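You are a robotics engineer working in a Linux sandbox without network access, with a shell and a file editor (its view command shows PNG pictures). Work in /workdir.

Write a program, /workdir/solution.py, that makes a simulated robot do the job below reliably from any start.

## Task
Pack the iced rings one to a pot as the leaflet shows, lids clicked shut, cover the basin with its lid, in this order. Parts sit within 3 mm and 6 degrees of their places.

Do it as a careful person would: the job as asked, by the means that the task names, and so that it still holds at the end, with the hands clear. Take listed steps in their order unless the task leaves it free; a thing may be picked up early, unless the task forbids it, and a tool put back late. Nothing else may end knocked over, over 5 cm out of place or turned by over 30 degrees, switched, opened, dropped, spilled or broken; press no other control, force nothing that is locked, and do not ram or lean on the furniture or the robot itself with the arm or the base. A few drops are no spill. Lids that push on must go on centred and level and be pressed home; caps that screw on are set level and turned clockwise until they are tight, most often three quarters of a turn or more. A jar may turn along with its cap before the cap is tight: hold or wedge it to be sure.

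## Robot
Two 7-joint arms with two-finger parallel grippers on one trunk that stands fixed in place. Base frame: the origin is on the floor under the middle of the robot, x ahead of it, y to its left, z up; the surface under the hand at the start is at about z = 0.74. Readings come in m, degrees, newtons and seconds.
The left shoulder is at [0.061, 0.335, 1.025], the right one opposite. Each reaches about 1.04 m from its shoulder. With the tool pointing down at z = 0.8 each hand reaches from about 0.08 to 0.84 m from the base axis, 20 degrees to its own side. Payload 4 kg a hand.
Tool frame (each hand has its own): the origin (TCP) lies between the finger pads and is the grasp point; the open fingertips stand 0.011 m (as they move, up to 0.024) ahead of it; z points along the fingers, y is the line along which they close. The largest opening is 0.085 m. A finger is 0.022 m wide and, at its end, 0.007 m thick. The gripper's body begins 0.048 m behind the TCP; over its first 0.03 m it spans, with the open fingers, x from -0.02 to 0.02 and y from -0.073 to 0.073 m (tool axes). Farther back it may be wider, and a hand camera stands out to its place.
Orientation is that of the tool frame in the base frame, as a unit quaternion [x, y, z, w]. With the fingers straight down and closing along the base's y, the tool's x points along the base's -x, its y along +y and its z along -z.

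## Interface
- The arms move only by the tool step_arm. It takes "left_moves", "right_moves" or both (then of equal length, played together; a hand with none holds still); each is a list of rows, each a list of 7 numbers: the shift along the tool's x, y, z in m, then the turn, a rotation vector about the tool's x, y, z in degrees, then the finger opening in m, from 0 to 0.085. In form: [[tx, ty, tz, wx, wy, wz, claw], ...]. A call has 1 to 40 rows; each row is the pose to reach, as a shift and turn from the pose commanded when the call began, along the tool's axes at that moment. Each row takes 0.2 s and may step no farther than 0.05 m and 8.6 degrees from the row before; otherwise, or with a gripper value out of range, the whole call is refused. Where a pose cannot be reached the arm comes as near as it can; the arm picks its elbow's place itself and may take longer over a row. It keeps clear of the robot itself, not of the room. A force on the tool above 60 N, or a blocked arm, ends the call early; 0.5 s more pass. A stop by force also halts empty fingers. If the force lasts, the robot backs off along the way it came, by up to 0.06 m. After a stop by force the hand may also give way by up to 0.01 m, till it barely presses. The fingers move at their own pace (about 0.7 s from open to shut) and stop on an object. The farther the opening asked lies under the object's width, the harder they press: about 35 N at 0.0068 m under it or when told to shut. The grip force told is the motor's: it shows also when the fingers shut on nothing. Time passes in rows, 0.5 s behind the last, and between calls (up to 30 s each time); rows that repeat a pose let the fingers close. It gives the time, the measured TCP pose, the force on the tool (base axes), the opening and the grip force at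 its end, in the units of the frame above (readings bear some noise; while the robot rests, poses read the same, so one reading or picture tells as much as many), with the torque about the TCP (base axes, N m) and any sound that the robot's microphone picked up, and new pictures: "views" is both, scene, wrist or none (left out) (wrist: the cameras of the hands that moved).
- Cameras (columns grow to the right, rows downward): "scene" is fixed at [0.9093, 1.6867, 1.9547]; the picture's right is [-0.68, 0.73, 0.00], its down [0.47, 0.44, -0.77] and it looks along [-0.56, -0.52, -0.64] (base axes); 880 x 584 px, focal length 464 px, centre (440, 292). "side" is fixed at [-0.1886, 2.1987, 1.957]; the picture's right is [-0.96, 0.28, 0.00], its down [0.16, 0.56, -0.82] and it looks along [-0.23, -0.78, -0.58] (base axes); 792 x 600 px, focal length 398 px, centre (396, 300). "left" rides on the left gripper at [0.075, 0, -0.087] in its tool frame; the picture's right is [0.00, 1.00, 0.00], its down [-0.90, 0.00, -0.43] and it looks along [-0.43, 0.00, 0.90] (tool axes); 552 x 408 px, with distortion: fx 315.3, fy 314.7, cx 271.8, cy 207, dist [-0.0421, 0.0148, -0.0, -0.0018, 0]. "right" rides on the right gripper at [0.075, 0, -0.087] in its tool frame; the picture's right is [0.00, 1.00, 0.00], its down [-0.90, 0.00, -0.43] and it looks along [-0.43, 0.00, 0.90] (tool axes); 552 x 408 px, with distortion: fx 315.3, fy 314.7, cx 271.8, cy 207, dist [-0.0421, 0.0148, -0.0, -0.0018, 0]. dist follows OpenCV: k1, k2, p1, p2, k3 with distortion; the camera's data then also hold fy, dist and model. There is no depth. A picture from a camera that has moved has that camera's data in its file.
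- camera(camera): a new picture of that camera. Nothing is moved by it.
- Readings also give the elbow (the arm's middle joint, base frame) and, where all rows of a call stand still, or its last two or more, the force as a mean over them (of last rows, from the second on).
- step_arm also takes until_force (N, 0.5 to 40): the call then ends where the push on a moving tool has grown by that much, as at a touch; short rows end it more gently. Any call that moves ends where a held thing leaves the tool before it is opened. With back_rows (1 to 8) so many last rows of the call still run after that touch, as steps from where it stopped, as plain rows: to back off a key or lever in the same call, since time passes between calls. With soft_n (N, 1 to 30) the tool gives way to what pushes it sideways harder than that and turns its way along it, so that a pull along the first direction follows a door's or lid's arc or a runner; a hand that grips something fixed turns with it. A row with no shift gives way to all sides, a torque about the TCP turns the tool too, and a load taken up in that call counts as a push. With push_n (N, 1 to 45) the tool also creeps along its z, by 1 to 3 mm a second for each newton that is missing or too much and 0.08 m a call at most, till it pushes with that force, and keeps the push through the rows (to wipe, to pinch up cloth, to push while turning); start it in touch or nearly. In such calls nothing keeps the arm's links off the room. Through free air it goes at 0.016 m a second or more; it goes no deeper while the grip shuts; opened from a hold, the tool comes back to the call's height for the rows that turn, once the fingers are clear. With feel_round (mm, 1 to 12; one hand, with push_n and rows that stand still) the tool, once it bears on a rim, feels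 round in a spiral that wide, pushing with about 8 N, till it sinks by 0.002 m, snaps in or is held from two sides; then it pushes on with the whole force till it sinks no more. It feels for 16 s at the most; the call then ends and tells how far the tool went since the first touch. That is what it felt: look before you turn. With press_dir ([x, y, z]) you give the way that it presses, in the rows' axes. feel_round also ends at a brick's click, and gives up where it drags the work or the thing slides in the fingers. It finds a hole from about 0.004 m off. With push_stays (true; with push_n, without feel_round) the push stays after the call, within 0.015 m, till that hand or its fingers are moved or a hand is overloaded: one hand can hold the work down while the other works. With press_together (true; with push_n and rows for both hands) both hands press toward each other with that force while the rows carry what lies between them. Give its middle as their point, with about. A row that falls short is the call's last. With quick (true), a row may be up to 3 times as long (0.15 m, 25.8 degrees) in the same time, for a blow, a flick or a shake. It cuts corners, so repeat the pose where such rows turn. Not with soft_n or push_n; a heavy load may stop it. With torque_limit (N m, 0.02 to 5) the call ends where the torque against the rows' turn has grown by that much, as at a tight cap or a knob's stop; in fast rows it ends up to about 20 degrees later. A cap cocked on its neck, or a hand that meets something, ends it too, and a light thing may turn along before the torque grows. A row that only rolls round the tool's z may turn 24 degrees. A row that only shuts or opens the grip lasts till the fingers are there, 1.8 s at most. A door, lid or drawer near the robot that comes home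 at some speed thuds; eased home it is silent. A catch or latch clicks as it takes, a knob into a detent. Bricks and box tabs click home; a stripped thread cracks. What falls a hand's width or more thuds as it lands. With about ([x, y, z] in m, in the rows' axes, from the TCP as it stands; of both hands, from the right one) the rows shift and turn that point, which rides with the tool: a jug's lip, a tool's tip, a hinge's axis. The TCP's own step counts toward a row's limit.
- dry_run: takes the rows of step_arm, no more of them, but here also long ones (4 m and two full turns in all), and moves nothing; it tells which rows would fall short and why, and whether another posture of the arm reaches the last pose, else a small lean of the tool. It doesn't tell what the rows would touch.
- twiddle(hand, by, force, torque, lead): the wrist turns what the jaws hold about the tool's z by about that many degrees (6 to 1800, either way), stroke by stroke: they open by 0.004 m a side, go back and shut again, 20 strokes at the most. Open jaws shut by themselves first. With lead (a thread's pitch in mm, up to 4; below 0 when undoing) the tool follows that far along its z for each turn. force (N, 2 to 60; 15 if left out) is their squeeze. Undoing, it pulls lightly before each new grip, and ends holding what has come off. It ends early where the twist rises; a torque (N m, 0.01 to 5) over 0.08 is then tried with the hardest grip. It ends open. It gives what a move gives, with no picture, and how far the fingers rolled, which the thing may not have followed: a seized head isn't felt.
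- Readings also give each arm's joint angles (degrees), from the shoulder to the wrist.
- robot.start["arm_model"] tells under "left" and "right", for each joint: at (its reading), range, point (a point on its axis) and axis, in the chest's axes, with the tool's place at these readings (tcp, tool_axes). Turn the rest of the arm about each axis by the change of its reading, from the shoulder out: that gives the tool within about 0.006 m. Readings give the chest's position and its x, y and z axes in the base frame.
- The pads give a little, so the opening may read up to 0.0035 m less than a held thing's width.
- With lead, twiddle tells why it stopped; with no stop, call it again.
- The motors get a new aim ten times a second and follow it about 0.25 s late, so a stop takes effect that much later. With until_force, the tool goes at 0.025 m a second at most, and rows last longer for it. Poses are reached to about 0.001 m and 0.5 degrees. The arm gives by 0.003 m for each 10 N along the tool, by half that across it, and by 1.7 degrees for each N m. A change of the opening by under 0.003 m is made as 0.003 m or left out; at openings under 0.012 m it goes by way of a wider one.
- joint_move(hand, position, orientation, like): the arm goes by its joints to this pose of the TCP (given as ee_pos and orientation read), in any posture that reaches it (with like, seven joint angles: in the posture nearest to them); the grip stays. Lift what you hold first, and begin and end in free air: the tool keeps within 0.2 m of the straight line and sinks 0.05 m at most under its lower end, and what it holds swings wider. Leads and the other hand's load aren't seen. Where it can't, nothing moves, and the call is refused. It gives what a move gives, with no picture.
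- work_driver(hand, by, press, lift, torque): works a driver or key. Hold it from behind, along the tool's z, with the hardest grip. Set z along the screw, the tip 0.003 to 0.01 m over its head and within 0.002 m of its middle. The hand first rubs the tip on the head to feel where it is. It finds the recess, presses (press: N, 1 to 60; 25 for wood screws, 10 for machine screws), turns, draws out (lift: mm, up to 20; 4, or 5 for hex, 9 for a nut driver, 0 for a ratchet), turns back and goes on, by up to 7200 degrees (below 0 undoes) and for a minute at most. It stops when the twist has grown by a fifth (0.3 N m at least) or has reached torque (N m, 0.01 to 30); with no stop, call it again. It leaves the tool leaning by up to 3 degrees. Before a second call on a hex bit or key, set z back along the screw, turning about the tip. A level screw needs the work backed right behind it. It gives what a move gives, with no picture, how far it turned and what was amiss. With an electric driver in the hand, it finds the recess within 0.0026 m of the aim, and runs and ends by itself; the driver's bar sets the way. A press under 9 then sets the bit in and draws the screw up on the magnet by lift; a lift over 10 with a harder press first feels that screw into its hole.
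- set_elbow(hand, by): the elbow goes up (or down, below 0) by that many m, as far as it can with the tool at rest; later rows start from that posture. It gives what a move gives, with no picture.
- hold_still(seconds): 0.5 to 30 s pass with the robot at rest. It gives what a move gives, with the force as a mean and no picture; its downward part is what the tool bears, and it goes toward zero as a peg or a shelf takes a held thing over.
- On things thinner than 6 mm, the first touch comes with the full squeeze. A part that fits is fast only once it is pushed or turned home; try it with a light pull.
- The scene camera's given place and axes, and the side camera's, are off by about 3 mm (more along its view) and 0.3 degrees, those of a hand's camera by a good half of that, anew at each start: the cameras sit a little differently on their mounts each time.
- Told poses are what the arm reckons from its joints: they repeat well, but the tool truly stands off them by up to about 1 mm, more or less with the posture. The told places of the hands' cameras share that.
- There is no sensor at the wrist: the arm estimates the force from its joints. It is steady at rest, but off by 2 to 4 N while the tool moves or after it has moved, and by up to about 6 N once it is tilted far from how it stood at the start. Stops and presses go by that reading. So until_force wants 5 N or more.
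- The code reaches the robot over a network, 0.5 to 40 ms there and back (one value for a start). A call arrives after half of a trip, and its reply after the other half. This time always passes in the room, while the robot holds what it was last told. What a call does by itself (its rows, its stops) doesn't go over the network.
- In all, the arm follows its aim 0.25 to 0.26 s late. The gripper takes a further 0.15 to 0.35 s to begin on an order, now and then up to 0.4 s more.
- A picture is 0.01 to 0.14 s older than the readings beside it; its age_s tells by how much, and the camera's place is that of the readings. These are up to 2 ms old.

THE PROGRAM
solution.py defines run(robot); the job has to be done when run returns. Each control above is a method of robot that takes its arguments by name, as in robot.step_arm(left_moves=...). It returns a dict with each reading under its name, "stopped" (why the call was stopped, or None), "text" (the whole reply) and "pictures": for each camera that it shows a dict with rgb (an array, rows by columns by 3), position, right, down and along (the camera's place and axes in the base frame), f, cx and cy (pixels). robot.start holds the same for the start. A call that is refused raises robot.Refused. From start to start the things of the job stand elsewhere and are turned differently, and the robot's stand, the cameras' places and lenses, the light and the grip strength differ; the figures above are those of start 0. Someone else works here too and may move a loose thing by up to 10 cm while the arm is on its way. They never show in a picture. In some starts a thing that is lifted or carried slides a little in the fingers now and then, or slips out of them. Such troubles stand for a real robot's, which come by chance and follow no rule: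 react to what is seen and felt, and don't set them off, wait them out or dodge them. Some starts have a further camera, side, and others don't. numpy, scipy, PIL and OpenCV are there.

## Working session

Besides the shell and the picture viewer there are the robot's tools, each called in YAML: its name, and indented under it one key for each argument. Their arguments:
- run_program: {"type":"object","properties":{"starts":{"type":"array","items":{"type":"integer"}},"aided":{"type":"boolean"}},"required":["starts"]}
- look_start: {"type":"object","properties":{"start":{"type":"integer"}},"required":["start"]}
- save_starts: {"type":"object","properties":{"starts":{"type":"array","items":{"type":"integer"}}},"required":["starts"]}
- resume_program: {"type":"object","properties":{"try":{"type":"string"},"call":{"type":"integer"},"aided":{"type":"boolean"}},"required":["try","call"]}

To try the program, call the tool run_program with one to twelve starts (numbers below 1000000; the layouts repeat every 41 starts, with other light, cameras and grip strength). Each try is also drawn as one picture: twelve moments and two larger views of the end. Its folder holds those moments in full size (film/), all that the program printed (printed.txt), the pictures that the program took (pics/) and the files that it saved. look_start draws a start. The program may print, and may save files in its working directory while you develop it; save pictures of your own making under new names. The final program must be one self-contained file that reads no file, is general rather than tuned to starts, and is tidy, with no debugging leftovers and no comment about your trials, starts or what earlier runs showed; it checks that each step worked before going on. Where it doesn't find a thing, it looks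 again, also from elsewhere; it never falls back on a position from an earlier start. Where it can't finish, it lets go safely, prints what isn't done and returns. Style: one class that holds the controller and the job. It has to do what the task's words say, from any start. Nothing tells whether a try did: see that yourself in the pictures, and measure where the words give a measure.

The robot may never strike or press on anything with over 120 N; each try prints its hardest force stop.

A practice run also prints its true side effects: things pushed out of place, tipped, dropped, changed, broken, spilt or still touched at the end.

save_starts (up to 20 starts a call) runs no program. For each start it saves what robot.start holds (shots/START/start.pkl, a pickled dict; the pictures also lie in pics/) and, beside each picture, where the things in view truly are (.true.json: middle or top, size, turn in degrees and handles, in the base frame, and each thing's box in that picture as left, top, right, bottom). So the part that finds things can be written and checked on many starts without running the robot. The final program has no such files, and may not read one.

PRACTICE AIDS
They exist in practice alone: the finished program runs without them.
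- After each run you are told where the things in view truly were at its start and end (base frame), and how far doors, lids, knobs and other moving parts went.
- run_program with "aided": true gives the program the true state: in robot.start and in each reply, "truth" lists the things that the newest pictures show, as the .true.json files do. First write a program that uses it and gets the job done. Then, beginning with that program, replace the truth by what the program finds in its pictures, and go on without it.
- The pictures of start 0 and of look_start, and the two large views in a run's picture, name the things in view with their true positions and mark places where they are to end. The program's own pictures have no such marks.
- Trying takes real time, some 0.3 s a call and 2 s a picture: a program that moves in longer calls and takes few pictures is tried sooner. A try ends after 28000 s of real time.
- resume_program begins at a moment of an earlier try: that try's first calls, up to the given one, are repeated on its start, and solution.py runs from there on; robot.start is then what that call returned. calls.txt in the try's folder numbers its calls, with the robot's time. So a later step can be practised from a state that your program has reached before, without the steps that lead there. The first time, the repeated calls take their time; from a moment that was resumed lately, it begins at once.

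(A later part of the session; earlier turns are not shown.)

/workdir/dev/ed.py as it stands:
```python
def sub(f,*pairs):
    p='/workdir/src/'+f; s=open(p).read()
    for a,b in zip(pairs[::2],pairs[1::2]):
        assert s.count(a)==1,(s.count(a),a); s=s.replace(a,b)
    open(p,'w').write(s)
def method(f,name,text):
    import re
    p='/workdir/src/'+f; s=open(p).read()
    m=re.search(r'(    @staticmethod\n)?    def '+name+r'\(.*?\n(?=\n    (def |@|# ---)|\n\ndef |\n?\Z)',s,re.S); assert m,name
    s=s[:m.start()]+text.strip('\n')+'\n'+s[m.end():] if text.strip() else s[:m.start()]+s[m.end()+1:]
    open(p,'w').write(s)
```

```bash
cd /workdir; wc -l src/*.py dev/*.py; cat src/p1_head.py
```

```text
   200 src/p1_head.py
   197 src/p2_control.py
   133 src/p3_vision.py
   170 src/p4_find.py
   279 src/p5_job.py
     8 dev/across.py
    54 dev/base.py
    12 dev/c1.py
     9 dev/c2.py
    64 dev/cam.py
   979 dev/clean.py
    15 dev/e1.py
    23 dev/e2.py
    45 dev/e3.py
    10 dev/e4.py
    45 dev/e5.py
    11 dev/ed.py
    36 dev/edit1.py
    56 dev/edit2.py
    45 dev/edit3.py
    26 dev/edit4.py
   286 dev/edit5.py
    10 dev/grid.py
    40 dev/kin.py
    14 dev/l1.py
     7 dev/l2.py
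    61 dev/lib.py
     5 dev/m1.py
    48 dev/m2.py
    15 dev/m3.py
    25 dev/m4.py
     6 dev/m5.py
    40 dev/m6.py
    60 dev/off.py
    79 dev/old_p1.py
   127 dev/old_p3.py
    11 dev/r1.py
    10 dev/r2.py
    11 dev/r3.py
    25 dev/r4.py
     4 dev/r5.py
     5 dev/resume.py
    13 dev/s1.py
    11 dev/s2.py
     8 dev/see.py
    13 dev/sheet.py
    39 dev/survey.py
    18 dev/t1.py
     8 dev/t2.py
    27 dev/t3.py
    14 dev/t4.py
    47 dev/t5.py
    49 dev/t5b.py
    15 dev/t6.py
    16 dev/t7.py
     7 dev/t8.py
    78 dev/wrap.py
    37 dev/x_drop.py
     3 dev/x_res.py
  3709 total
"""Packs the iced rings into lidded pots on the filling board, sets the sign up and covers the basin.

Everything is located with the two hand cameras, by fitting the things' edges to the pictures.
Poses are 4 x 4 matrices in the base frame; lengths are in metres and angles in degrees.
A hand's pose has its origin at the TCP, x towards the camera and z from the fingers to the wrist.
"""
import itertools
from functools import partial
from types import SimpleNamespace

import cv2
import numpy as np
from numpy.linalg import inv, norm
from scipy.optimize import least_squares
from scipy.spatial.transform import Rotation

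UP = np.array([0.0, 0.0, 1.0])


def pose(position=(0, 0, 0), yaw=0.0, pitch=0.0):
    matrix = np.eye(4)
    matrix[:3, :3] = Rotation.from_euler("ZY", [yaw, -pitch], degrees=True).as_matrix()
    matrix[:3, 3] = position
    return matrix


def nudged(matrix, shift, turn=(0, 0, 0)):
    """The pose shifted, and turned about its own origin by a rotation vector, both in outer axes."""
    result = matrix.copy()
    result[:3, 3] += shift
    result[:3, :3] = Rotation.from_rotvec(turn).as_matrix() @ matrix[:3, :3]
    return result


def change(start, goal):
    """The shift and the turn that nudge one pose to another."""
    return goal[:3, 3] - start[:3, 3], Rotation.from_matrix(goal[:3, :3] @ start[:3, :3].T).as_rotvec()


def apply(matrix, points):
    return np.asarray(points, float) @ matrix[:3, :3].T + matrix[:3, 3]


def yaw_of(matrix):
    return np.degrees(np.arctan2(-matrix[0, 1], matrix[1, 1]))


def apart(a, b):
    """The level distance between two poses."""
    return norm(a[:2, 3] - b[:2, 3])


def loop(half_x, half_y, radius, z, colour, at=(0, 0), foot=(0, 0), spacing=0.003):
    """Edge points round a level rounded rectangle, in which the colour mix is higher than outside.

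    foot (outwards, upwards) leads to the lower edge of the wall, which is the outline where the wall shows.
    Each row holds point, outward normal, colour mix and foot point.
    """
    rows = []
    for quarter in range(4):
        a, b = (half_x, half_y) if quarter % 2 == 0 else (half_y, half_x)
        count = int(2 * (b - radius) / spacing)
        part = [(a, (b - radius) * (2 * (i + 0.5) / count - 1), 1, 0) for i in range(count)]
        count = int(np.pi / 2 * radius / spacing)
        for angle in (np.arange(count) + 0.5) / max(count, 1) * np.pi / 2:
            c, s = np.cos(angle), np.sin(angle)
            part.append((a - radius + radius * c, b - radius + radius * s, c, s))
        turn = pose(yaw=90 * quarter)[:3, :3]
        for x, y, c, s in part:
            point, normal = turn @ [x, y, z] + [*at, 0], turn @ [c, s, 0]
            rows.append([*point, *normal, *colour, *(point + foot[0] * normal + foot[1] * UP)])
    return np.array(rows)


def circle(radius, z, colour, at=(0, 0), foot=(0, 0), spacing=0.003):
    return loop(radius, radius, radius, z, colour, at, foot, spacing)


def sides(rows):
    """A loop's far, left, near and right side."""
    quarter = np.rint(np.arctan2(rows[:, 4], rows[:, 3]) / (np.pi / 2)) % 4
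    return [rows[quarter == index] for index in range(4)]


def shape(*parts, contrast, needs, slack=1.0, rough=0.0):
    """Edges to fit, with the least step in colour that counts and the share of each part that has to be found.

    slack (pixels) and rough (metres) tell how far a found edge may lie from the model's.
    """
    rows = np.vstack(parts)
    return SimpleNamespace(points=rows[:, :3], normals=rows[:, 3:6], colours=rows[:, 6:9], feet=rows[:, 9:],
                           part=np.repeat(np.arange(len(parts)), [len(part) for part in parts]),
                           contrast=contrast, needs=needs, slack=slack, rough=rough)


def block(half_x, half_y, radius, top, wall=None):
    """An upright prism on a rounded rectangle, or the wall of that thickness round it."""
    return SimpleNamespace(half=np.array([half_x, half_y]), radius=radius, top=top, wall=wall)


def outside(solid, points):
    """How far points lie outside a block, sideways; below 0 within it."""
    corner = np.abs(points[..., :2]) - solid.half + solid.radius
    distance = norm(np.maximum(corner, 0), axis=-1) + np.minimum(corner.max(-1), 0) - solid.radius
    return distance if solid.wall is None else np.maximum(-distance, distance - solid.wall)


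def fingertip(opening):
    """How far the fingertips stand ahead of the TCP."""
    return 0.011 + 0.055 * (np.sqrt(1 - ((opening / 2 - 0.007) / 0.055) ** 2) - 0.766)


def gripper(opening):
    """The corners of the gripper's convex parts: pad, link and knuckle on either side."""
    half, tip = opening / 2, fingertip(opening)
    parts = [(0.011, [(half + y, z - tip) for y in (0, 0.007) for z in (0, 0.038)]),
             (0.0135, [(half + y, z - tip) for y, z in ((0, 0.04), (0.013, 0.035), (0.032, 0.047), (0.032, 0.056))]),
             (0.02, [(half + 0.002, 0.04 - tip), (half + 0.014, 0.044 - tip), (0.012, 0.06), (0.07, 0.055)])]
    return [np.array([(x, side * y, z) for x in (-width, width) for y, z in outline])
            for width, outline in parts for side in (-1, 1)]


# The robot and the table.
FLIP = np.diag([1.0, -1.0, -1.0, 1.0])
SHOULDER = {"left": np.array([0.061, 0.335, 1.025]), "right": np.array([0.061, -0.335, 1.025])}
REST = {"left": pose((0.46, 0.40, 1.09), 0, 10), "right": pose((0.46, -0.22, 1.09), 0, 10)}
POSTURE = [0, 15, 0, 100, 0, 55, 0]
WRIST = np.array([0, 0, 0.3095])
UPPER_ARM, FOREARM = 0.4208, 0.3143
REACH = (0.29, 0.725)
CAMERA, SIGHT = np.array([0.075, 0, 0.087]), np.array([-0.43, 0, -0.903])
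OPEN = 0.085
TABLE = 0.74
HEADROOM = 0.818

# The leaflet: the wells in the board's frame, with the ring that each is to get, and the sign's slot.
WELLS = [(x, y) for x in (0.03, -0.05) for y in (0.08, 0, -0.08)]
ICING = ["pink", "green", "white", "white", "pink", "green"]
WELL_DEPTH = 0.010
SLOT = (0.078, 0)

# Colour mixes (red, green, blue) that set a thing off from what lies round it.
WOOD, DARK, AMBER, CREAM = (1, -0.3, -0.4), (-0.6, -0.4, 0), (0.45, 0, -1), (0.7, 0.5, -0.2)

BOARD_EDGES = sides(loop(0.092, 0.125, 0, 0, WOOD, spacing=0.005))
SLOT_EDGES = loop(0.0019, 0.0355, 0, 0, DARK, at=SLOT)
WELL_EDGES = [circle(0.0255, 0, DARK, at=well, spacing=0.004) for well in WELLS]
SIGN_EDGES = sides(loop(0.0015, 0.035, 0, 0, CREAM, spacing=0.001))
POT_EDGES = np.vstack([circle(0.0261, 0, AMBER, foot=(-0.0035, -0.025)), circle(0.0249, 0, (-0.3, -0.7, 0))])
ROUND = range(0, 360, 10)

# The kinds of things. height: of the origin over what the thing stands on; floor: height of what it offers
# to stand on, from its origin; yaws: how it may lie; turns: those that leave it the same; flats: the ways
# that the fingers fit it; depth: of the fingertips under the origin; gap, width, squeeze: finger openings.
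BOARD = SimpleNamespace(
    name="board", height=0.017, floor=0, yaws=range(-30, 31, 3), solids=[block(0.092, 0.125, 0, 0)])
TRAY = SimpleNamespace(
    name="tray", height=0.010, floor=-0.006, yaws=range(-30, 31, 3),
    model=shape(loop(0.190, 0.139, 0.0106, 0, (0.6, -1, 0), spacing=0.006), contrast=2, needs=0.4, slack=1.5),
    solids=[block(0.182, 0.131, 0.004, 0.002, wall=0.008)])
BASIN = SimpleNamespace(
    name="basin", height=0.0564, floor=-0.0534, yaws=range(0, 180, 3),
    model=shape(*sides(loop(0.1382, 0.0867, 0.0213, 0, (0, -0.5, -0.5), spacing=0.005)),
                contrast=2, needs=0.5, slack=1.5),
    solids=[block(0.126, 0.078, 0.02, 0.002, wall=0.03), block(0.119, 0.073, 0.02, -0.010, wall=0.01),
            block(0.113, 0.068, 0.02, -0.024, wall=0.01), block(0.106, 0.064, 0.015, -0.038, wall=0.01)])
COVER = SimpleNamespace(
    name="basin lid", height=0.0044, yaws=range(0, 180, 3), turns=(0, 180), flats=(0, 60, 120),
    model=shape(*sides(loop(0.1345, 0.0835, 0.0206, 0, (-1, 0, 1), spacing=0.005)),
                contrast=4, needs=0.5, slack=2),
    solids=[block(0.1345, 0.0835, 0.02, 0.008), block(0.11, 0.06, 0.02, 0.024), block(0.013, 0.013, 0.013, 0.043)],
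    pitches=(12, 4, 20, 28), depth=-0.027, gap=0.045, width=0.023, squeeze=0.017)
SIGN = SimpleNamespace(
    name="sign", height=0.060, yaws=range(-30, 31, 3), turns=(0,), flats=(0,),
    model=shape(*SIGN_EDGES, contrast=3, needs=0.6), solids=[block(0.002, 0.035, 0, 0)],
    pitches=(52, 47, 57, 62), depth=0.030, gap=OPEN, width=0.070, squeeze=0.0665)
POT = SimpleNamespace(
    name="pot", height=0.025, yaws=(0,), turns=ROUND, flats=(0,),
    model=shape(POT_EDGES, contrast=2.5, needs=0.5, slack=1.5),
    solids=[block(0.0263, 0.0263, 0.0263, 0)],
    pitches=(30, 36, 24, 42, 18, 48, 12), depth=0.008, gap=0.066, width=0.0515, squeeze=0.048)
LID = SimpleNamespace(
    name="lid", height=0.016, yaws=(0,), turns=ROUND, flats=(0,),
    model=shape(circle(0.0258, 0, (0.33, 0.33, 0.33), foot=(0.001, -0.012)), contrast=1, needs=0.5, slack=2),
    solids=[block(0.0295, 0.0295, 0.0295, 0)],
    pitches=(36, 30, 42, 24, 48), depth=0.012, gap=0.070, width=0.0592, squeeze=0.054)
RING = SimpleNamespace(
    name="ring", height=0.008, yaws=(0,), turns=ROUND, flats=(0,),
    model=shape(circle(0.018, 0, (1, 0.3, -0.7), spacing=0.002), contrast=4, needs=0.65, slack=1, rough=0.001),
    solids=[block(0.0185, 0.0185, 0.0185, 0.007)],
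    pitches=(24, 30, 18, 36, 12, 42), depth=0.004, gap=0.047, width=0.0365, squeeze=0.0335)

# How things look over the board.
EMPTY_POT = shape(np.vstack([POT_EDGES, circle(0.0225, -0.0225, (-0.65, 1, 0))]), contrast=1.5, needs=0.45, slack=1.5)
RING_IN_POT = shape(circle(0.0182, 0, (-0.7, -0.2, 1), spacing=0.002), contrast=3, needs=0.6, slack=1.5, rough=0.0012)
LID_ON_POT = shape(circle(0.0295, -0.006, (-0.6, 0, 1), foot=(0, -0.01)), contrast=2, needs=0.5, slack=2)
SIGN_IN_HAND = shape(*SIGN_EDGES[1:], sides(loop(0.0015, 0.035, 0, -0.06, (-1, 0, 1), spacing=0.002))[2],
                     contrast=3, needs=0.5)
```

```bash
cd /workdir; cat dev/edit5.py
```

```text
exec(open('/workdir/dev/ed.py').read())
import re
p='/workdir/src/p1_head.py'; s=open(p).read()
a=s.index('def shape('); b=s.index('def block(')
s=s[:a]+'''def shape(*parts, contrast, needs, slack=1.0, rough=0.0, hints=()):
    """Edges to fit, with the least step in colour that counts and the share of each part that has to be found.

    slack (pixels) and rough (metres) tell how far a found edge may lie from the model's.
    Hints are edges that help the fit where they are found, but need not be.
    """
    rows = np.vstack([*parts, *hints])
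    labels = np.repeat(np.arange(len(parts) + len(hints)), [len(part) for part in (*parts, *hints)])
    return SimpleNamespace(points=rows[:, :3], normals=rows[:, 3:6], colours=rows[:, 6:9], feet=rows[:, 9:],
                           parts=[labels == index for index in range(len(parts))],
                           contrast=contrast, needs=needs, slack=slack, rough=rough)


'''+s[b:]
a=s.index('SIGN_IN_HAND = ')
b=s.index('class Packer')
s=s[:a]+'''SLOT_ALONE = shape(SLOT_EDGES, contrast=3, needs=0.5, slack=1.5)
SIGN_FOOT = sides(loop(0.0015, 0.035, 0, -0.06, (-1, 1, 0), spacing=0.002))[2]
SIGN_IN_HAND = shape(*SIGN_EDGES[1:], hints=(SIGN_EDGES[0], SIGN_FOOT), contrast=2, needs=0.6, slack=2.5)
KNOB = shape(circle(0.0118, 0.041, (0.3, 0.5, 0.2), spacing=0.0015), contrast=2, needs=0.5, slack=1, rough=0.001)


'''+s[b:]
open(p,'w').write(s)
sub('p1_head.py','flats=(0, 60, 120),','flats=range(0, 180, 15),','pitches=(12, 4, 20, 28), depth=-0.027, gap=0.045, width=0.023, squeeze=0.017)','pitches=(24, 16, 8, 32), depth=-0.030, gap=0.045, width=0.026, squeeze=0.018)',
'squeeze=0.0665','squeeze=0.067',
'''        self.load = None
''','''        self.load = None
        self.lost = None
        self.clicks = 0
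''',
'WELL_DEPTH = 0.010\n','WELL_DEPTH = 0.010\nPOT_FLOOR, LID_TOP, COVER_SEAT = 0.0035, 0.036, 0.0025\n')
sub('p3_vision.py','''        parts = [model.part == part for part in np.unique(model.part)]
        support = min([borne_out[part & edges.shown].mean() for part in parts''','''        support = min([borne_out[part & edges.shown].mean() for part in model.parts''',
'''    def hiding(self''','''    @staticmethod
    def unmasked(view):
        return SimpleNamespace(**{**vars(view), "free": np.ones_like(view.free)})

    def hiding(self''')
sub('p4_find.py','''        whole = SimpleNamespace(**{**vars(view), "free": np.ones_like(view.free)})
        seen = self.fit(whole, shape(*tips, contrast=4, needs=0.6, slack=1.5), view.tool, "xyz", reach=14)''',
'''        seen = self.fit(self.unmasked(view), shape(*tips, contrast=4, needs=0.6, slack=1.5), view.tool, "xyz", reach=14)''',
'''        parts = BOARD_EDGES + ([] if self.packed(SIGN, SLOT) else [SLOT_EDGES])
        wells = [edges for well, edges in zip(WELLS, WELL_EDGES) if not self.packed(POT, well)]
        return shape(*parts, *([np.vstack(wells)] if wells else []), contrast=2.5, needs=0.45, slack=2)''',
'''        hollows = [edges for well, edges in zip(WELLS, WELL_EDGES) if not self.packed(POT, well)]
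        hollows += [] if self.packed(SIGN, SLOT) else [SLOT_EDGES]
        return shape(*BOARD_EDGES, hints=hollows, contrast=2.5, needs=0.5, slack=2)''',
'''        if seen.good and apart(seen.place, thing.place) < 0.006:''','''        if seen.good and apart(seen.place, thing.place) < 0.005:''')
sub('p2_control.py','''        if self.load and self.state[hand + "_finger_force"] < 1.5:
            self.load = None
''','''        self.clicks += "snap" in self.state["text"]
        if self.load and self.state[hand + "_finger_force"] < 1.5:
            self.lost, self.load = self.tool(hand) @ self.load.held, None
''')
method('p2_control.py','unfold','''
    def unfold(self, hand):
        """Brings the arm, from free air, to its rest pose, if it can in the posture that it works best in."""
        goal = REST[hand] @ FLIP
        try:
            self.state = self.robot.joint_move(hand=hand, position=goal[:3, 3].tolist(), like=POSTURE,
                                               orientation=Rotation.from_matrix(goal[:3, :3]).as_quat().tolist())
            self.aim[hand] = self.tool(hand)
        except self.robot.Refused:
            self.travel(hand, REST[hand])
''')
method('p4_find.py','gather','''
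    def gather(self, kind, icing=None):
        """The loose things of a kind; looks where they are kept, and then round about, if none is known."""
        home, hand = (self.basin, "left") if kind is RING else (self.tray, "right")
        if self.lost is not None:
            lost, self.lost = self.standing(kind, self.lost), None
            self.forget(self.loose(kind))
            self.notice(self.overlook(self.busy, lost[:3, 3], 0.27, self.bearing(self.busy, lost[:3, 3])), kind, lost, 0.12)
        for x, y in (0, 0), (0.1, 0), (-0.1, 0), (0, 0.12), (0, -0.12), (None, None):
            things = [thing for thing in self.loose(kind) if thing.icing == icing]
            if things:
                return things
            if x is None:
                break
            if x == y == 0 and self.setbacks:
                self.find_again(home, hand)
            near = self.standing(kind, nudged(home.place @ pose((kind.kept, 0, 0)), (x, y, 0)))
            self.notice(self.overlook(hand, near[:3, 3], 0.27), kind, near, 0.17)
        raise RuntimeError(f"no {icing or 'loose'} {kind.name} is to be seen")
''')
sub('p1_head.py','name="pot", ','name="pot", kept=-0.1, ','name="lid", ','name="lid", kept=0.05, ','name="ring", ','name="ring", kept=0, ','name="sign", ','name="sign", kept=0.164, ')

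p='/workdir/src/p5_job.py'; s=open(p).read()
a=s.index('    def set_pot('); b=s.index('    def persist(')
s=s[:a]+'''    def inspect(self, well):
        """After a setback: a view from above the well, to tell how far its step has got."""
        hand, middle = self.busy or "right", self.well_pose(well, POT.height)[:3, 3]
        view = self.overlook(hand, middle, 0.2, self.bearing(hand, middle), 33)
        if not self.still_there(view, self.board):
            self.find_again(self.board, hand)
            raise RuntimeError("the board is not where it was")
        return view

    def seated(self, view, kind, well):
        """The pose of the pot, ring or lid in its place at the well, if the view shows it there."""
        model, height, play = {"pot": (EMPTY_POT, POT.height, 0.003), "lid": (LID_ON_POT, LID_TOP, 0.002),
                               "ring": (RING_IN_POT, POT_FLOOR + RING.height, 0.006)}[kind.name]
        if kind is not POT:
            self.see_pot(view, well)
        goal = self.well_pose(well, height)
        seen = self.fit(view, model, goal, "xy")
        there = seen.good and seen.shown > 0.5 and apart(seen.place, goal) < play
        return seen.place if there and (kind is not RING or self.icing(view, seen.place) != "plain") else None

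    def bring(self, kind, well, carry):
        """Has a thing carried to the well unless it is there already; returns its pose as seen there."""
        place = self.seated(self.inspect(well), kind, well) if self.setbacks else None
        if place is None:
            carry()
            place = self.seated(self.release(), kind, well)
        if place is None:
            self.lost = self.well_pose(well, 0)
            raise RuntimeError(f"the {kind.name} does not sit in its place")
        return place

    def set_pot(self, well):
        def carry():
            self.fetch(POT, self.well_pose(well, POT.height), "right")
            for _ in range(3):
                tool = self.line_up(well, POT.height, WELL_DEPTH + 0.008, EMPTY_POT)
                self.lower(self.busy, nudged(tool, -0.001 * UP), stride=0.003)
                if self.short_of(self.busy, tool) < 0.006:
                    return
            raise RuntimeError("the pot does not go into its well")

        self.add(POT, self.bring(POT, well, carry), well=well)

    def drag(self, hand, ring, goal):
        """Draws a ring along to the goal, with the shut fingertips in its hole; returns the view afterwards."""
        start = self.aim[hand]
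        tool = self.touching(start, ring[:3, 3] + 0.006 * UP)
        self.move(hand, nudged(tool, 0.015 * UP), opening=0, stride=0.02, settle=5)
        self.lower(hand, tool, force=6, stride=0.002)
        self.move(hand, nudged(self.aim[hand], [*(goal - ring)[:2, 3], 0]), stride=0.001)
        self.rise(hand, 0.015)
        return self.move(hand, start, opening=RING.gap, stride=0.02, settle=5, look=True)

    def set_ring(self, well, icing):
        def carry():
            over_rim = POT.height + RING.depth + 0.002
            self.fetch(RING, self.well_pose(well, over_rim), "left", icing)
            tool = self.line_up(well, over_rim, 0.008, RING_IN_POT)
            self.lower(self.busy, tool, stride=0.003)

        place = self.bring(RING, well, carry)
        for _ in range(4):
            if apart(place, self.well_pose(well, 0)) < 0.0016:
                break
            place = self.seated(self.drag(self.busy, place, self.well_pose(well, 0)), RING, well)
            if place is None:
                raise RuntimeError("the ring has left its place")
        if apart(place, self.well_pose(well, 0)) > 0.003:
            raise RuntimeError("the ring stays off the middle")
        self.add(RING, place, well=well, icing=icing)

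    def press(self, hand, lid, force):
        """Presses a lid's middle with the shut fingertips; returns the view afterwards.

        The arm yields outwards under the load, so it aims a little inwards to push straight down.
        """
        start = self.aim[hand]
        tool = self.touching(start, lid[:3, 3])
        down = apply(pose(yaw=self.bearing(hand, lid[:3, 3]), pitch=-14), -UP)
        self.move(hand, nudged(tool, 0.02 * UP), opening=0, stride=0.02, settle=5)
        self.lower(hand, nudged(tool, 0.002 * UP))
        self.move(hand, settle=14, push_n=force, press_dir=(down @ (tool @ FLIP)[:3, :3]).tolist())
        self.move(hand, nudged(self.aim[hand], -0.05 * down), stride=0.02)
        return self.move(hand, start, opening=LID.gap, stride=0.02, settle=5, look=True)

    def set_lid(self, well):
        def carry():
            self.fetch(LID, self.well_pose(well, LID_TOP), "right")
            tool = self.line_up(well, LID_TOP, 0.012, LID_ON_POT)
            self.clicks = 0
            self.lower(self.busy, nudged(tool, -0.0015 * UP), stride=0.003)

        place = self.bring(LID, well, carry)
        for force in (24, 30, 36):
            place = self.seated(self.press(self.busy, place, force), LID, well)
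            if place is None:
                raise RuntimeError("the lid has left its place")
            if self.clicks:
                self.add(LID, place, well=well)
                return
        raise RuntimeError("the lid does not click shut")

    def sign_goal(self):
        return self.board.place @ pose((*SLOT, SIGN.height - WELL_DEPTH))

    def sign_stands(self, view):
        seen = self.fit(view, SIGN.model, self.sign_goal(), "xyzw")
        return seen.good and seen.shown > 0.6 and norm((seen.place - self.sign_goal())[:3, 3] / [1, 1, 1.5]) < 0.003

    def take_sign(self):
        if self.setbacks:
            self.find_again(self.tray, "right")
        stand = self.standing(SIGN, self.tray.place @ pose((SIGN.kept, 0, 0)))
        view = self.overlook("right", stand[:3, 3], 0.2 + 0.03 * self.setbacks, yaw_of(stand), 45)
        place = self.spot(view, SIGN, stand, 0.03 + 0.03 * self.setbacks)
        if place is None:
            raise RuntimeError("the sign is not to be seen")
        self.forget(self.loose(SIGN))
        plan = self.plan([self.add(SIGN, place)], self.sign_goal(), "right")
        self.travel(plan.hand, plan.place @ plan.grip, opening=SIGN.gap)
        self.take(plan, "xyw")
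        self.rise(plan.hand, 0.025)

    def aim_sign(self):
        """Holds the sign just beyond its slot, where both show; returns the hand's pose that has it in the slot."""
        load = self.load
        beyond = self.sign_goal() @ pose((0.005, 0, WELL_DEPTH + 0.004))
        view = self.lower(load.hand, beyond @ inv(load.held), look=True)
        seen = self.fit(self.unmasked(view), SIGN_IN_HAND, view.tool @ load.held, "xyzvw", reach=14)
        if seen.good:
            load.held = inv(view.tool) @ seen.place
        slot = self.fit(self.unobstructed(view), SLOT_ALONE, self.board.place, reach=5)
        if slot.good:
            self.shift(self.board, slot.place)
        return self.sign_goal() @ inv(load.held)

    def set_sign(self):
        if not (self.setbacks and self.sign_stands(self.inspect(SLOT))):
            self.take_sign()
            hand = self.busy
            if not self.still_there(self.travel(hand, nudged(self.holding_at(self.sign_goal()), (-0.06, 0, 0)),
                                                look=True), self.board):
                self.find_again(self.board, hand)
            self.travel(hand, self.holding_at(self.sign_goal()))
            for x, y in itertools.product((0, 0.6, -0.6), (0, 0, -0.6, 0.6, -1.2, 1.2)):
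                tool = nudged(self.aim_sign(), (0.001 * y, 0.001 * x, 0))
                self.move(hand, nudged(tool, (WELL_DEPTH + 0.003) * UP))
                self.lower(hand, nudged(tool, -0.003 * UP), stride=0.002, force=6)
                if self.short_of(hand, tool) < 0.004:
                    break
                self.rise(hand, 0.008)
            else:
                raise RuntimeError("the sign does not go into its slot")
            if not self.sign_stands(self.release()):
                raise RuntimeError("the sign does not stand in its slot")
        self.add(SIGN, self.sign_goal(), well=SLOT)

    def peer_past(self, view, thing):
        """A view from where, at about the same height, most of a thing's edge shows past the load."""
        view, points = self.unobstructed(view), apply(thing.place, thing.kind.model.points)
        shifts = itertools.product(np.arange(-0.18, 0.01, 0.02), np.arange(-0.16, 0.17, 0.02), [0.02])
        tools = [self.within_reach(view.hand, nudged(view.tool, shift)) for shift in shifts]
        shown = [self.sample(view.free, self.project(view, points - (tool - view.tool)[:3, 3])[None]).sum()
                 for tool in tools]
        return self.travel(view.hand, tools[np.argmax(shown)], look=True)

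    def set_cover(self):
        self.find_again(self.basin, "left")
        self.find_again(self.cover, "left")
        plan = self.plan([self.cover], self.basin.place, "left")
        hand = plan.hand
        view = self.travel(hand, nudged(plan.place @ plan.grip, 0.12 * UP), opening=COVER.gap, look=True)
        if not self.still_there(view, self.cover):
            raise RuntimeError("the basin lid is not where it was")
        self.take(plan, "xyw")
        load = self.load
        view = self.peer_past(self.travel(hand, self.holding_at(self.basin.place), look=True), self.basin)
        seen = self.fit(view, COVER.model, view.tool @ load.held, "xyzuvw", reach=14)
        if seen.good:
            load.held = inv(view.tool) @ seen.place
        if not self.still_there(view, self.basin):
            raise RuntimeError("the basin is not where it was")
        goal = nudged(self.basin.place, COVER_SEAT * UP)
        tool = self.holding_at(goal)
        self.travel(hand, tool)
        self.lower(hand, nudged(tool, 0.008 * UP))
        self.lower(hand, nudged(tool, -0.006 * UP), stride=0.002)
        seen = self.fit(self.release(), KNOB, goal, "xy")
        self.overlook(hand, self.basin.place[:3, 3], 0.35)

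'''+s[b:]
open(p,'w').write(s)
```

```bash
cd /workdir; cat src/p2_control.py src/p3_vision.py
```

```text
class Packer:
    """The controller and the job."""

    def __init__(self, robot):
        self.robot = robot
        self.state = robot.start
        self.aim = {hand: self.tool(hand) for hand in SHOULDER}
        self.opening = dict.fromkeys(SHOULDER, OPEN)
        self.mount = dict.fromkeys(SHOULDER, np.eye(4))
        self.busy = None
        self.load = None
        self.things = []
        self.board = self.tray = self.basin = self.cover = None
        self.rightmost = -0.37
        self.setbacks = 0
        self.chance = np.random.default_rng(0)

    # ------------------------------------------------------------------ moving

    def tool(self, hand):
        turn = Rotation.from_quat(self.state[hand + "_orientation"]).as_rotvec()
        return nudged(np.eye(4), self.state[hand + "_ee_pos"], turn) @ FLIP

    @staticmethod
    def within_reach(hand, tool):
        """The pose, shifted level as far as the wrist needs it."""
        arm = apply(tool, WRIST) - SHOULDER[hand]
        length = np.sqrt(max(np.clip(norm(arm), *REACH) ** 2 - arm[2] ** 2, 0))
        return nudged(tool, [*(arm[:2] * (length / norm(arm[:2]) - 1)), 0])

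    @staticmethod
    def elbow(hand, tool):
        """Where the elbow lies when it is in one plane with the shoulder and the hand's axis."""
        arm = apply(tool, WRIST) - SHOULDER[hand]
        along, out = arm / norm(arm), np.cross(arm, np.cross(tool[:3, 2], arm))
        length = (UPPER_ARM ** 2 - FOREARM ** 2 + arm @ arm) / (2 * norm(arm))
        return SHOULDER[hand] + length * along + np.sqrt(UPPER_ARM ** 2 - length ** 2) * out / norm(out)

    def move(self, hand, *way, opening=None, look=False, stride=0.04, settle=3, **options):
        """Leads the hand through the poses, easing in and out of each; returns the view at the end if asked."""
        self.opening[hand] = self.opening[hand] if opening is None else opening
        poses, start = [], self.aim[hand]
        for goal in way:
            shift, turn = change(start, goal)
            count = int(np.ceil(np.pi / 2 * max(norm(shift) / stride, np.degrees(norm(turn)) / 8) - 0.01))
            shares = (1 - np.cos(np.pi * np.arange(1, count + 1) / max(count, 1))) / 2
            poses += [self.within_reach(hand, nudged(start, share * shift, share * turn)) for share in shares]
            start = goal
        poses += [poses[-1] if poses else self.aim[hand]] * settle
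        while poses:
            rows, poses = poses[:40], poses[40:]
            self.play(hand, rows, views="wrist" if look and not poses else "none", **options)
            if self.state["stopped"]:
                break
        if look:
            picture = self.state["pictures"].get(hand) or self.robot.camera(camera=hand)["pictures"][hand]
            return self.make_view(hand, picture)
        return None

    def play(self, hand, poses, **options):
        """Sends one call of rows, keeps track of the commanded pose and checks that all went as asked."""
        axes = (self.aim[hand] @ FLIP)[:3, :3]
        steps = [change(self.aim[hand], goal) for goal in poses]
        rows = [[*map(float, shift @ axes), *map(float, np.degrees(turn @ axes)), float(self.opening[hand])]
                for shift, turn in steps]
        self.state = self.robot.step_arm(**{hand + "_moves": rows}, **options)
        shift, turn = change(poses[-1], self.tool(hand))
        trust = 1 if self.state["stopped"] or norm(shift) > 0.002 else 0.4
        self.aim[hand] = nudged(poses[-1], trust * shift, trust * turn)
        if self.load and self.state[hand + "_finger_force"] < 1.5:
            self.load = None
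            raise RuntimeError("the load has left the fingers")
        if "out of reach" in self.state["text"]:
            raise RuntimeError(f"the {hand} hand fell short")
        if self.state["stopped"] and "as much as was asked" not in self.state["stopped"]:
            raise RuntimeError(f"the {hand} hand was stopped")

    def lower(self, hand, goal, look=False, force=7, stride=0.006):
        """Moves level to the goal and then down to it, but stops at a touch."""
        above = nudged(goal, (self.aim[hand][2, 3] - goal[2, 3]) * UP)
        return self.move(hand, above, goal, look=look, stride=stride, until_force=force)

    def short_of(self, hand, goal):
        return self.tool(hand)[2, 3] - goal[2, 3]

    def rise(self, hand, by, **options):
        return self.move(hand, nudged(self.aim[hand], by * UP), stride=0.02, **options)

    def travel(self, hand, goal, **options):
        """Takes the hand up and over everything, to the goal or, if that is low, to the place above it."""
        if self.busy not in (None, hand):
            self.park()
        self.busy = hand
        hang = 0.03
        if self.load:
            tool = self.aim[hand]
            hang = tool[2, 3] - (tool @ self.load.held)[2, 3] + self.load.thing.kind.height
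        way = [nudged(end, max(0, HEADROOM + hang - end[2, 3]) * UP) for end in (self.aim[hand], goal)]
        return self.move(hand, *way, settle=4, **options)

    def park(self):
        if self.busy:
            self.travel(self.busy, REST[self.busy])
            if self.wound_up(self.busy):
                self.unfold(self.busy)
            self.busy = None

    def wound_up(self, hand):
        joints = np.abs(self.state[hand + "_joint angles"])
        return joints[4] > 80 or joints[6] > 125 or joints[2] > 125

    def unfold(self, hand):
        """Brings the arm, from free air, to its rest pose in the posture that it works in."""
        goal = REST[hand] @ FLIP
        self.state = self.robot.joint_move(hand=hand, position=goal[:3, 3].tolist(), like=POSTURE,
                                           orientation=Rotation.from_matrix(goal[:3, :3]).as_quat().tolist())
        self.aim[hand] = self.tool(hand)

    @staticmethod
    def bearing(hand, point):
        return np.degrees(np.arctan2(*(point - SHOULDER[hand])[1::-1]))

    def overlook(self, hand, point, distance, yaw=0.0, pitch=25.5):
        """A view of the point, with the point clear above the fingers in the picture."""
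        turn = pose(yaw=yaw, pitch=pitch)
        camera = CAMERA + distance * SIGHT + [0.1 * distance, 0, 0]
        return self.travel(hand, nudged(turn, point - apply(turn, camera)), opening=OPEN, look=True)

    # ------------------------------------------------------------------ planning grips

    @staticmethod
    def grip(kind, pitch, flat):
        """The hand's pose in the frame of the thing that it holds."""
        tip, turn = fingertip(kind.width), pose(yaw=flat, pitch=pitch)
        middle = apply(turn, [-0.011 * min(1, pitch / 40), 0, -tip])
        lowest = apply(turn, [-0.011, 0, -tip])
        return nudged(turn, [-middle[0], -middle[1], -lowest[2] - kind.depth])

    @staticmethod
    def touching(tool, point):
        """The pose shifted so that the lowest edge of the shut fingertips is at the point."""
        return nudged(tool, point - apply(tool, [-0.011, 0, -fingertip(0)]))

    def clearance(self, tools, opening, ignore):
        """For each pose, the least distance between the gripper and the known things."""
        points = [a + share * (b - a) for part in gripper(opening) for a, b in itertools.combinations(part, 2)
                  if a[0] == b[0] or a[1] == b[1] for share in (0, 0.33, 0.67, 1)]
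        points += [(0.04 * np.cos(a), 0.04 * np.sin(a), z) for a in np.radians(ROUND[::2]) for z in (0.075, 0.1)]
        points = np.unique(np.round(points, 5), axis=0)
        points = np.array([apply(tool, points) for tool in tools])
        least = np.full(len(tools), 0.02)
        for thing in self.things:
            if thing is ignore or apart(thing.place, tools[0]) > 0.14 + norm(thing.kind.solids[0].half):
                continue
            local = apply(inv(thing.place), points)
            for solid in thing.kind.solids:
                aside, above = outside(solid, local), local[..., 2] - solid.top
                gap = np.hypot(np.maximum(aside, 0), np.maximum(above, 0)) + np.minimum(np.maximum(aside, above), 0)
                least = np.minimum(least, gap.min(1))
        return least

    def best_turn(self, hand, thing, place, grip):
        """The cost and the pose of the easiest way to hold a thing at that place."""
        options = []
        for turn in thing.kind.turns:
            turned = place @ pose(yaw=turn)
            tool = turned @ grip
            wrist = apply(tool, WRIST)
            twist = (yaw_of(tool) - self.bearing(hand, place[:3, 3]) + 180) % 360 - 180
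            if (REACH[0] + 0.01 < norm(wrist - SHOULDER[hand]) < REACH[1] - 0.012 and abs(twist) < 85
                    and min(wrist[1], self.elbow(hand, tool)[1]) > self.rightmost):
                options.append((twist, turned, tool))
        if not options:
            return np.inf, None
        twists, places, tools = zip(*options)
        tightness = np.maximum(0.007 - self.clearance(tools, thing.kind.gap, thing), 0)
        costs = (np.array(twists) / 40) ** 2 + (tightness / 0.002) ** 2
        costs += 0.5 * self.setbacks * self.chance.random(len(costs))
        return costs.min(), places[costs.argmin()]

    def plan(self, things, goal, usual_hand):
        """Chooses the thing, the hand and the grip with which one of the things gets to the goal most easily."""
        kind, best, least = things[0].kind, None, np.inf
        for hand, (rank, pitch), flat in itertools.product(
                sorted(SHOULDER, key=lambda hand: hand != usual_hand), enumerate(kind.pitches), kind.flats):
            grip, cost = self.grip(kind, pitch, flat), 0.3 * rank + 8 * (hand != usual_hand)
            if cost < least:
                cost += self.best_turn(hand, things[0], goal, grip)[0]
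            for thing in things:
                if cost < least:
                    more, place = self.best_turn(hand, thing, thing.place, grip)
                    if cost + more < least:
                        best, least = SimpleNamespace(thing=thing, hand=hand, grip=grip, place=place), cost + more
        if best is None:
            raise RuntimeError(f"no hand reaches both the {kind.name} and its place")
        return best

    # ------------------------------------------------------------------ pictures

    def make_view(self, hand, picture):
        """The picture with its camera's pose and a mask of the pixels that the fingers leave free."""
        axes = np.array([picture["right"], picture["down"], picture["along"]], float).T
        told = nudged(np.eye(4), picture["position"], Rotation.from_matrix(axes).as_rotvec())
        view = SimpleNamespace(
            hand=hand, told=told, camera=told @ self.mount[hand], tool=self.tool(hand),
            image=cv2.GaussianBlur(picture["rgb"].astype(np.float32), (0, 0), 0.7),
            free=np.zeros(picture["rgb"].shape[:2], np.uint8),
            focal=np.array([picture["f"], picture.get("fy", picture["f"])]),
            centre=np.array([picture["cx"], picture["cy"]]), lens=picture.get("dist", np.zeros(5)))
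        view.free[3:-28, 3:-3] = 1
        return self.hiding(view, [apply(view.tool, part) for part in gripper(self.state[hand + "_width"])])

    def hiding(self, view, bodies, margin=5):
        """The view without the pixels of these convex bodies."""
        free = view.free.copy()
        for points in bodies:
            hull = cv2.convexHull(self.project(view, points).clip(-3000, 3000).astype(np.int32))
            cv2.fillConvexPoly(free, hull, 0)
            cv2.polylines(free, [hull], True, 0, 2 * margin)
        return SimpleNamespace(**{**vars(view), "free": free})

    @staticmethod
    def body(kind, place):
        solid = kind.solids[0]
        outline = loop(*solid.half, solid.radius, solid.top, UP, foot=(0, -solid.top - kind.height), spacing=0.004)
        return apply(place, np.vstack([outline[:, :3], outline[:, 9:]]))

    @staticmethod
    def project(view, points, camera=None):
        camera = view.camera if camera is None else camera
        local = (points - camera[:3, 3]) @ camera[:3, :3]
        depth = np.maximum(local[..., 2], 1e-3)
        x, y = (local[..., 0] / depth).clip(-3, 3), (local[..., 1] / depth).clip(-3, 3)
        k1, k2, p1, p2 = view.lens[:4]
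        r = x * x + y * y
        gain = 1 + k1 * r + k2 * r * r
        bent = [x * gain + 2 * p1 * x * y + p2 * (r + 2 * x * x), y * gain + p1 * (r + 2 * y * y) + 2 * p2 * x * y]
        return np.stack(bent, -1) * view.focal + view.centre

    @staticmethod
    def sample(image, pixels):
        pixels = pixels.astype(np.float32)
        return cv2.remap(image, pixels[..., 0], pixels[..., 1], cv2.INTER_LINEAR)

    def edges(self, view, model, place, reach):
        """Seeks each of the model's edge points across its edge, within reach pixels."""
        points = apply(place, model.points)
        pixels = self.project(view, points)
        along = self.project(view, points + 1e-4 * np.cross(UP, model.normals) @ place[:3, :3].T) - pixels
        along /= norm(along, axis=1, keepdims=True) + 1e-12
        out = np.c_[-along[:, 1], along[:, 0]]
        feet = self.project(view, apply(place, model.feet))
        lower = (((feet - pixels) * out).sum(1) > 0)[:, None]
        pixels = np.where(lower, feet, pixels)
        steps = np.arange(-reach - 1.5, reach + 1.51, 0.5)
        track = pixels[:, None] + steps[None, :, None] * out[:, None]
        profile = np.mean([self.sample(view.image, track + k * along[:, None]) for k in (-2, -1, 0, 1, 2)], 0)
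        profile = np.einsum("nsc,nc->ns", profile, model.colours)
        fall = (profile[:, :-4] - profile[:, 4:]) / 2
        rows, best = np.arange(len(points)), fall[:, 1:-1].argmax(1) + 1
        before, peak, after = fall[rows, best - 1], fall[rows, best], fall[rows, best + 1]
        offset = steps[best + 2] + 0.25 * np.clip((before - after) / np.minimum(before - 2 * peak + after, -1e-6), -1, 1)
        shown = self.sample(view.free, pixels[None])[0] > 0
        found = shown & (peak > model.contrast) & (peak >= np.maximum(before, after))
        found &= self.sample(view.free, (pixels + offset[:, None] * out)[None])[0] > 0
        return SimpleNamespace(points=np.where(lower, model.feet, model.points), out=out, offset=offset,
                               pixels=pixels + offset[:, None] * out, shown=shown, found=found)

    def misfit(self, view, edges, place, camera=None):
        error = ((self.project(view, apply(place, edges.points), camera) - edges.pixels) * edges.out).sum(1)
        return error[edges.found]

    def fit(self, view, model, place, free="xyw", reach=8):
        """Refines a pose along the free axes (x, y, z and turns u, v, w about them).

        Tells the share of the model's edge that shows, and the share of that which the picture bears out.
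        """
        scale = np.array([axis in free for axis in "xyzuvw"]) * [1e-3, 1e-3, 1e-3, 1e-2, 1e-2, 1e-2]
        basis = np.diag(scale)[scale > 0]
        rough = model.rough * view.focal[0] / norm((place - view.camera)[:3, 3])

        def changed(values):
            return nudged(place, *np.split(values @ basis, 2))

        for width in [w for w in (24, 14, 8, 5) if w <= reach] + [3, 2]:
            edges = self.edges(view, model, place, width + rough)
            if edges.found.sum() >= 8:
                place = changed(least_squares(
                    lambda values: np.r_[self.misfit(view, edges, changed(values)), 0.1 * values],
                    np.zeros(len(basis)), loss="cauchy", f_scale=0.25 * width * model.slack + rough, max_nfev=20).x)
        edges = self.edges(view, model, place, 3 + rough)
        borne_out = edges.found & (np.abs(edges.offset) < model.slack + rough)
        parts = [model.part == part for part in np.unique(model.part)]
        support = min([borne_out[part & edges.shown].mean() for part in parts
                       if edges.shown[part].sum() >= min(12, part.sum())], default=0.0)
        return SimpleNamespace(place=place, shown=edges.shown.mean(), support=support, good=support >= model.needs)

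    def search(self, view, model, near, radius, yaws=(0,), count=1, blur=1.0):
        """The level poses within the radius at which the picture's edges match the model best."""
        cell, size = 0.0015, norm(model.points[:, :2], axis=1).max()
        half, margin = int((radius + size) / cell) + 2, int(size / cell) + 2
        xs = np.arange(-half, half + 1) * cell
        grid = np.stack([*np.meshgrid(xs, xs, indexing="ij"), np.zeros((len(xs),) * 2)], -1)
        pixels = self.project(view, grid + near[:3, 3] + np.median(model.points[:, 2]) * UP)
        plan = cv2.GaussianBlur(self.sample(view.image, pixels), (0, 0), blur)
        free = cv2.erode(self.sample(view.free, pixels), np.ones((5, 5), np.uint8))
        fields = []
        for colour in np.unique(model.colours, axis=0):
            slope = np.stack(np.gradient(plan @ colour.astype(np.float32)), -1)
            slope *= (free / np.sqrt((slope ** 2).sum(-1) + (model.contrast / blur) ** 2))[..., None]
            fields.append(((model.colours == colour).all(1), slope.astype(np.float32)))
        scores = []
        for yaw in yaws:
            turn, score = pose(yaw=yaw)[:2, :2], 0
            for chosen, slope in fields:
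                kernel = np.zeros((2 * margin + 1, 2 * margin + 1, 2), np.float32)
                cells = np.rint(model.points[chosen, :2] @ turn.T / cell).astype(int) + margin
                np.add.at(kernel, tuple(cells.T), -model.normals[chosen, :2] @ turn.T / len(model.points))
                score = score + cv2.matchTemplate(slope, kernel, cv2.TM_CCORR)
            scores.append(score)
        score, best_yaw = np.max(scores, 0), np.argmax(scores, 0)
        grid = grid[margin:-margin, margin:-margin]
        score[norm(grid, axis=-1) > radius] = -1
        places = []
        while len(places) < count and score.max() > 0.1:
            peak = np.unravel_index(score.argmax(), score.shape)
            places.append(pose(near[:3, 3] + grid[peak], yaws[best_yaw[peak]]))
            score[norm(grid - grid[peak], axis=-1) < min(size, 0.03)] = -1
        return places
```

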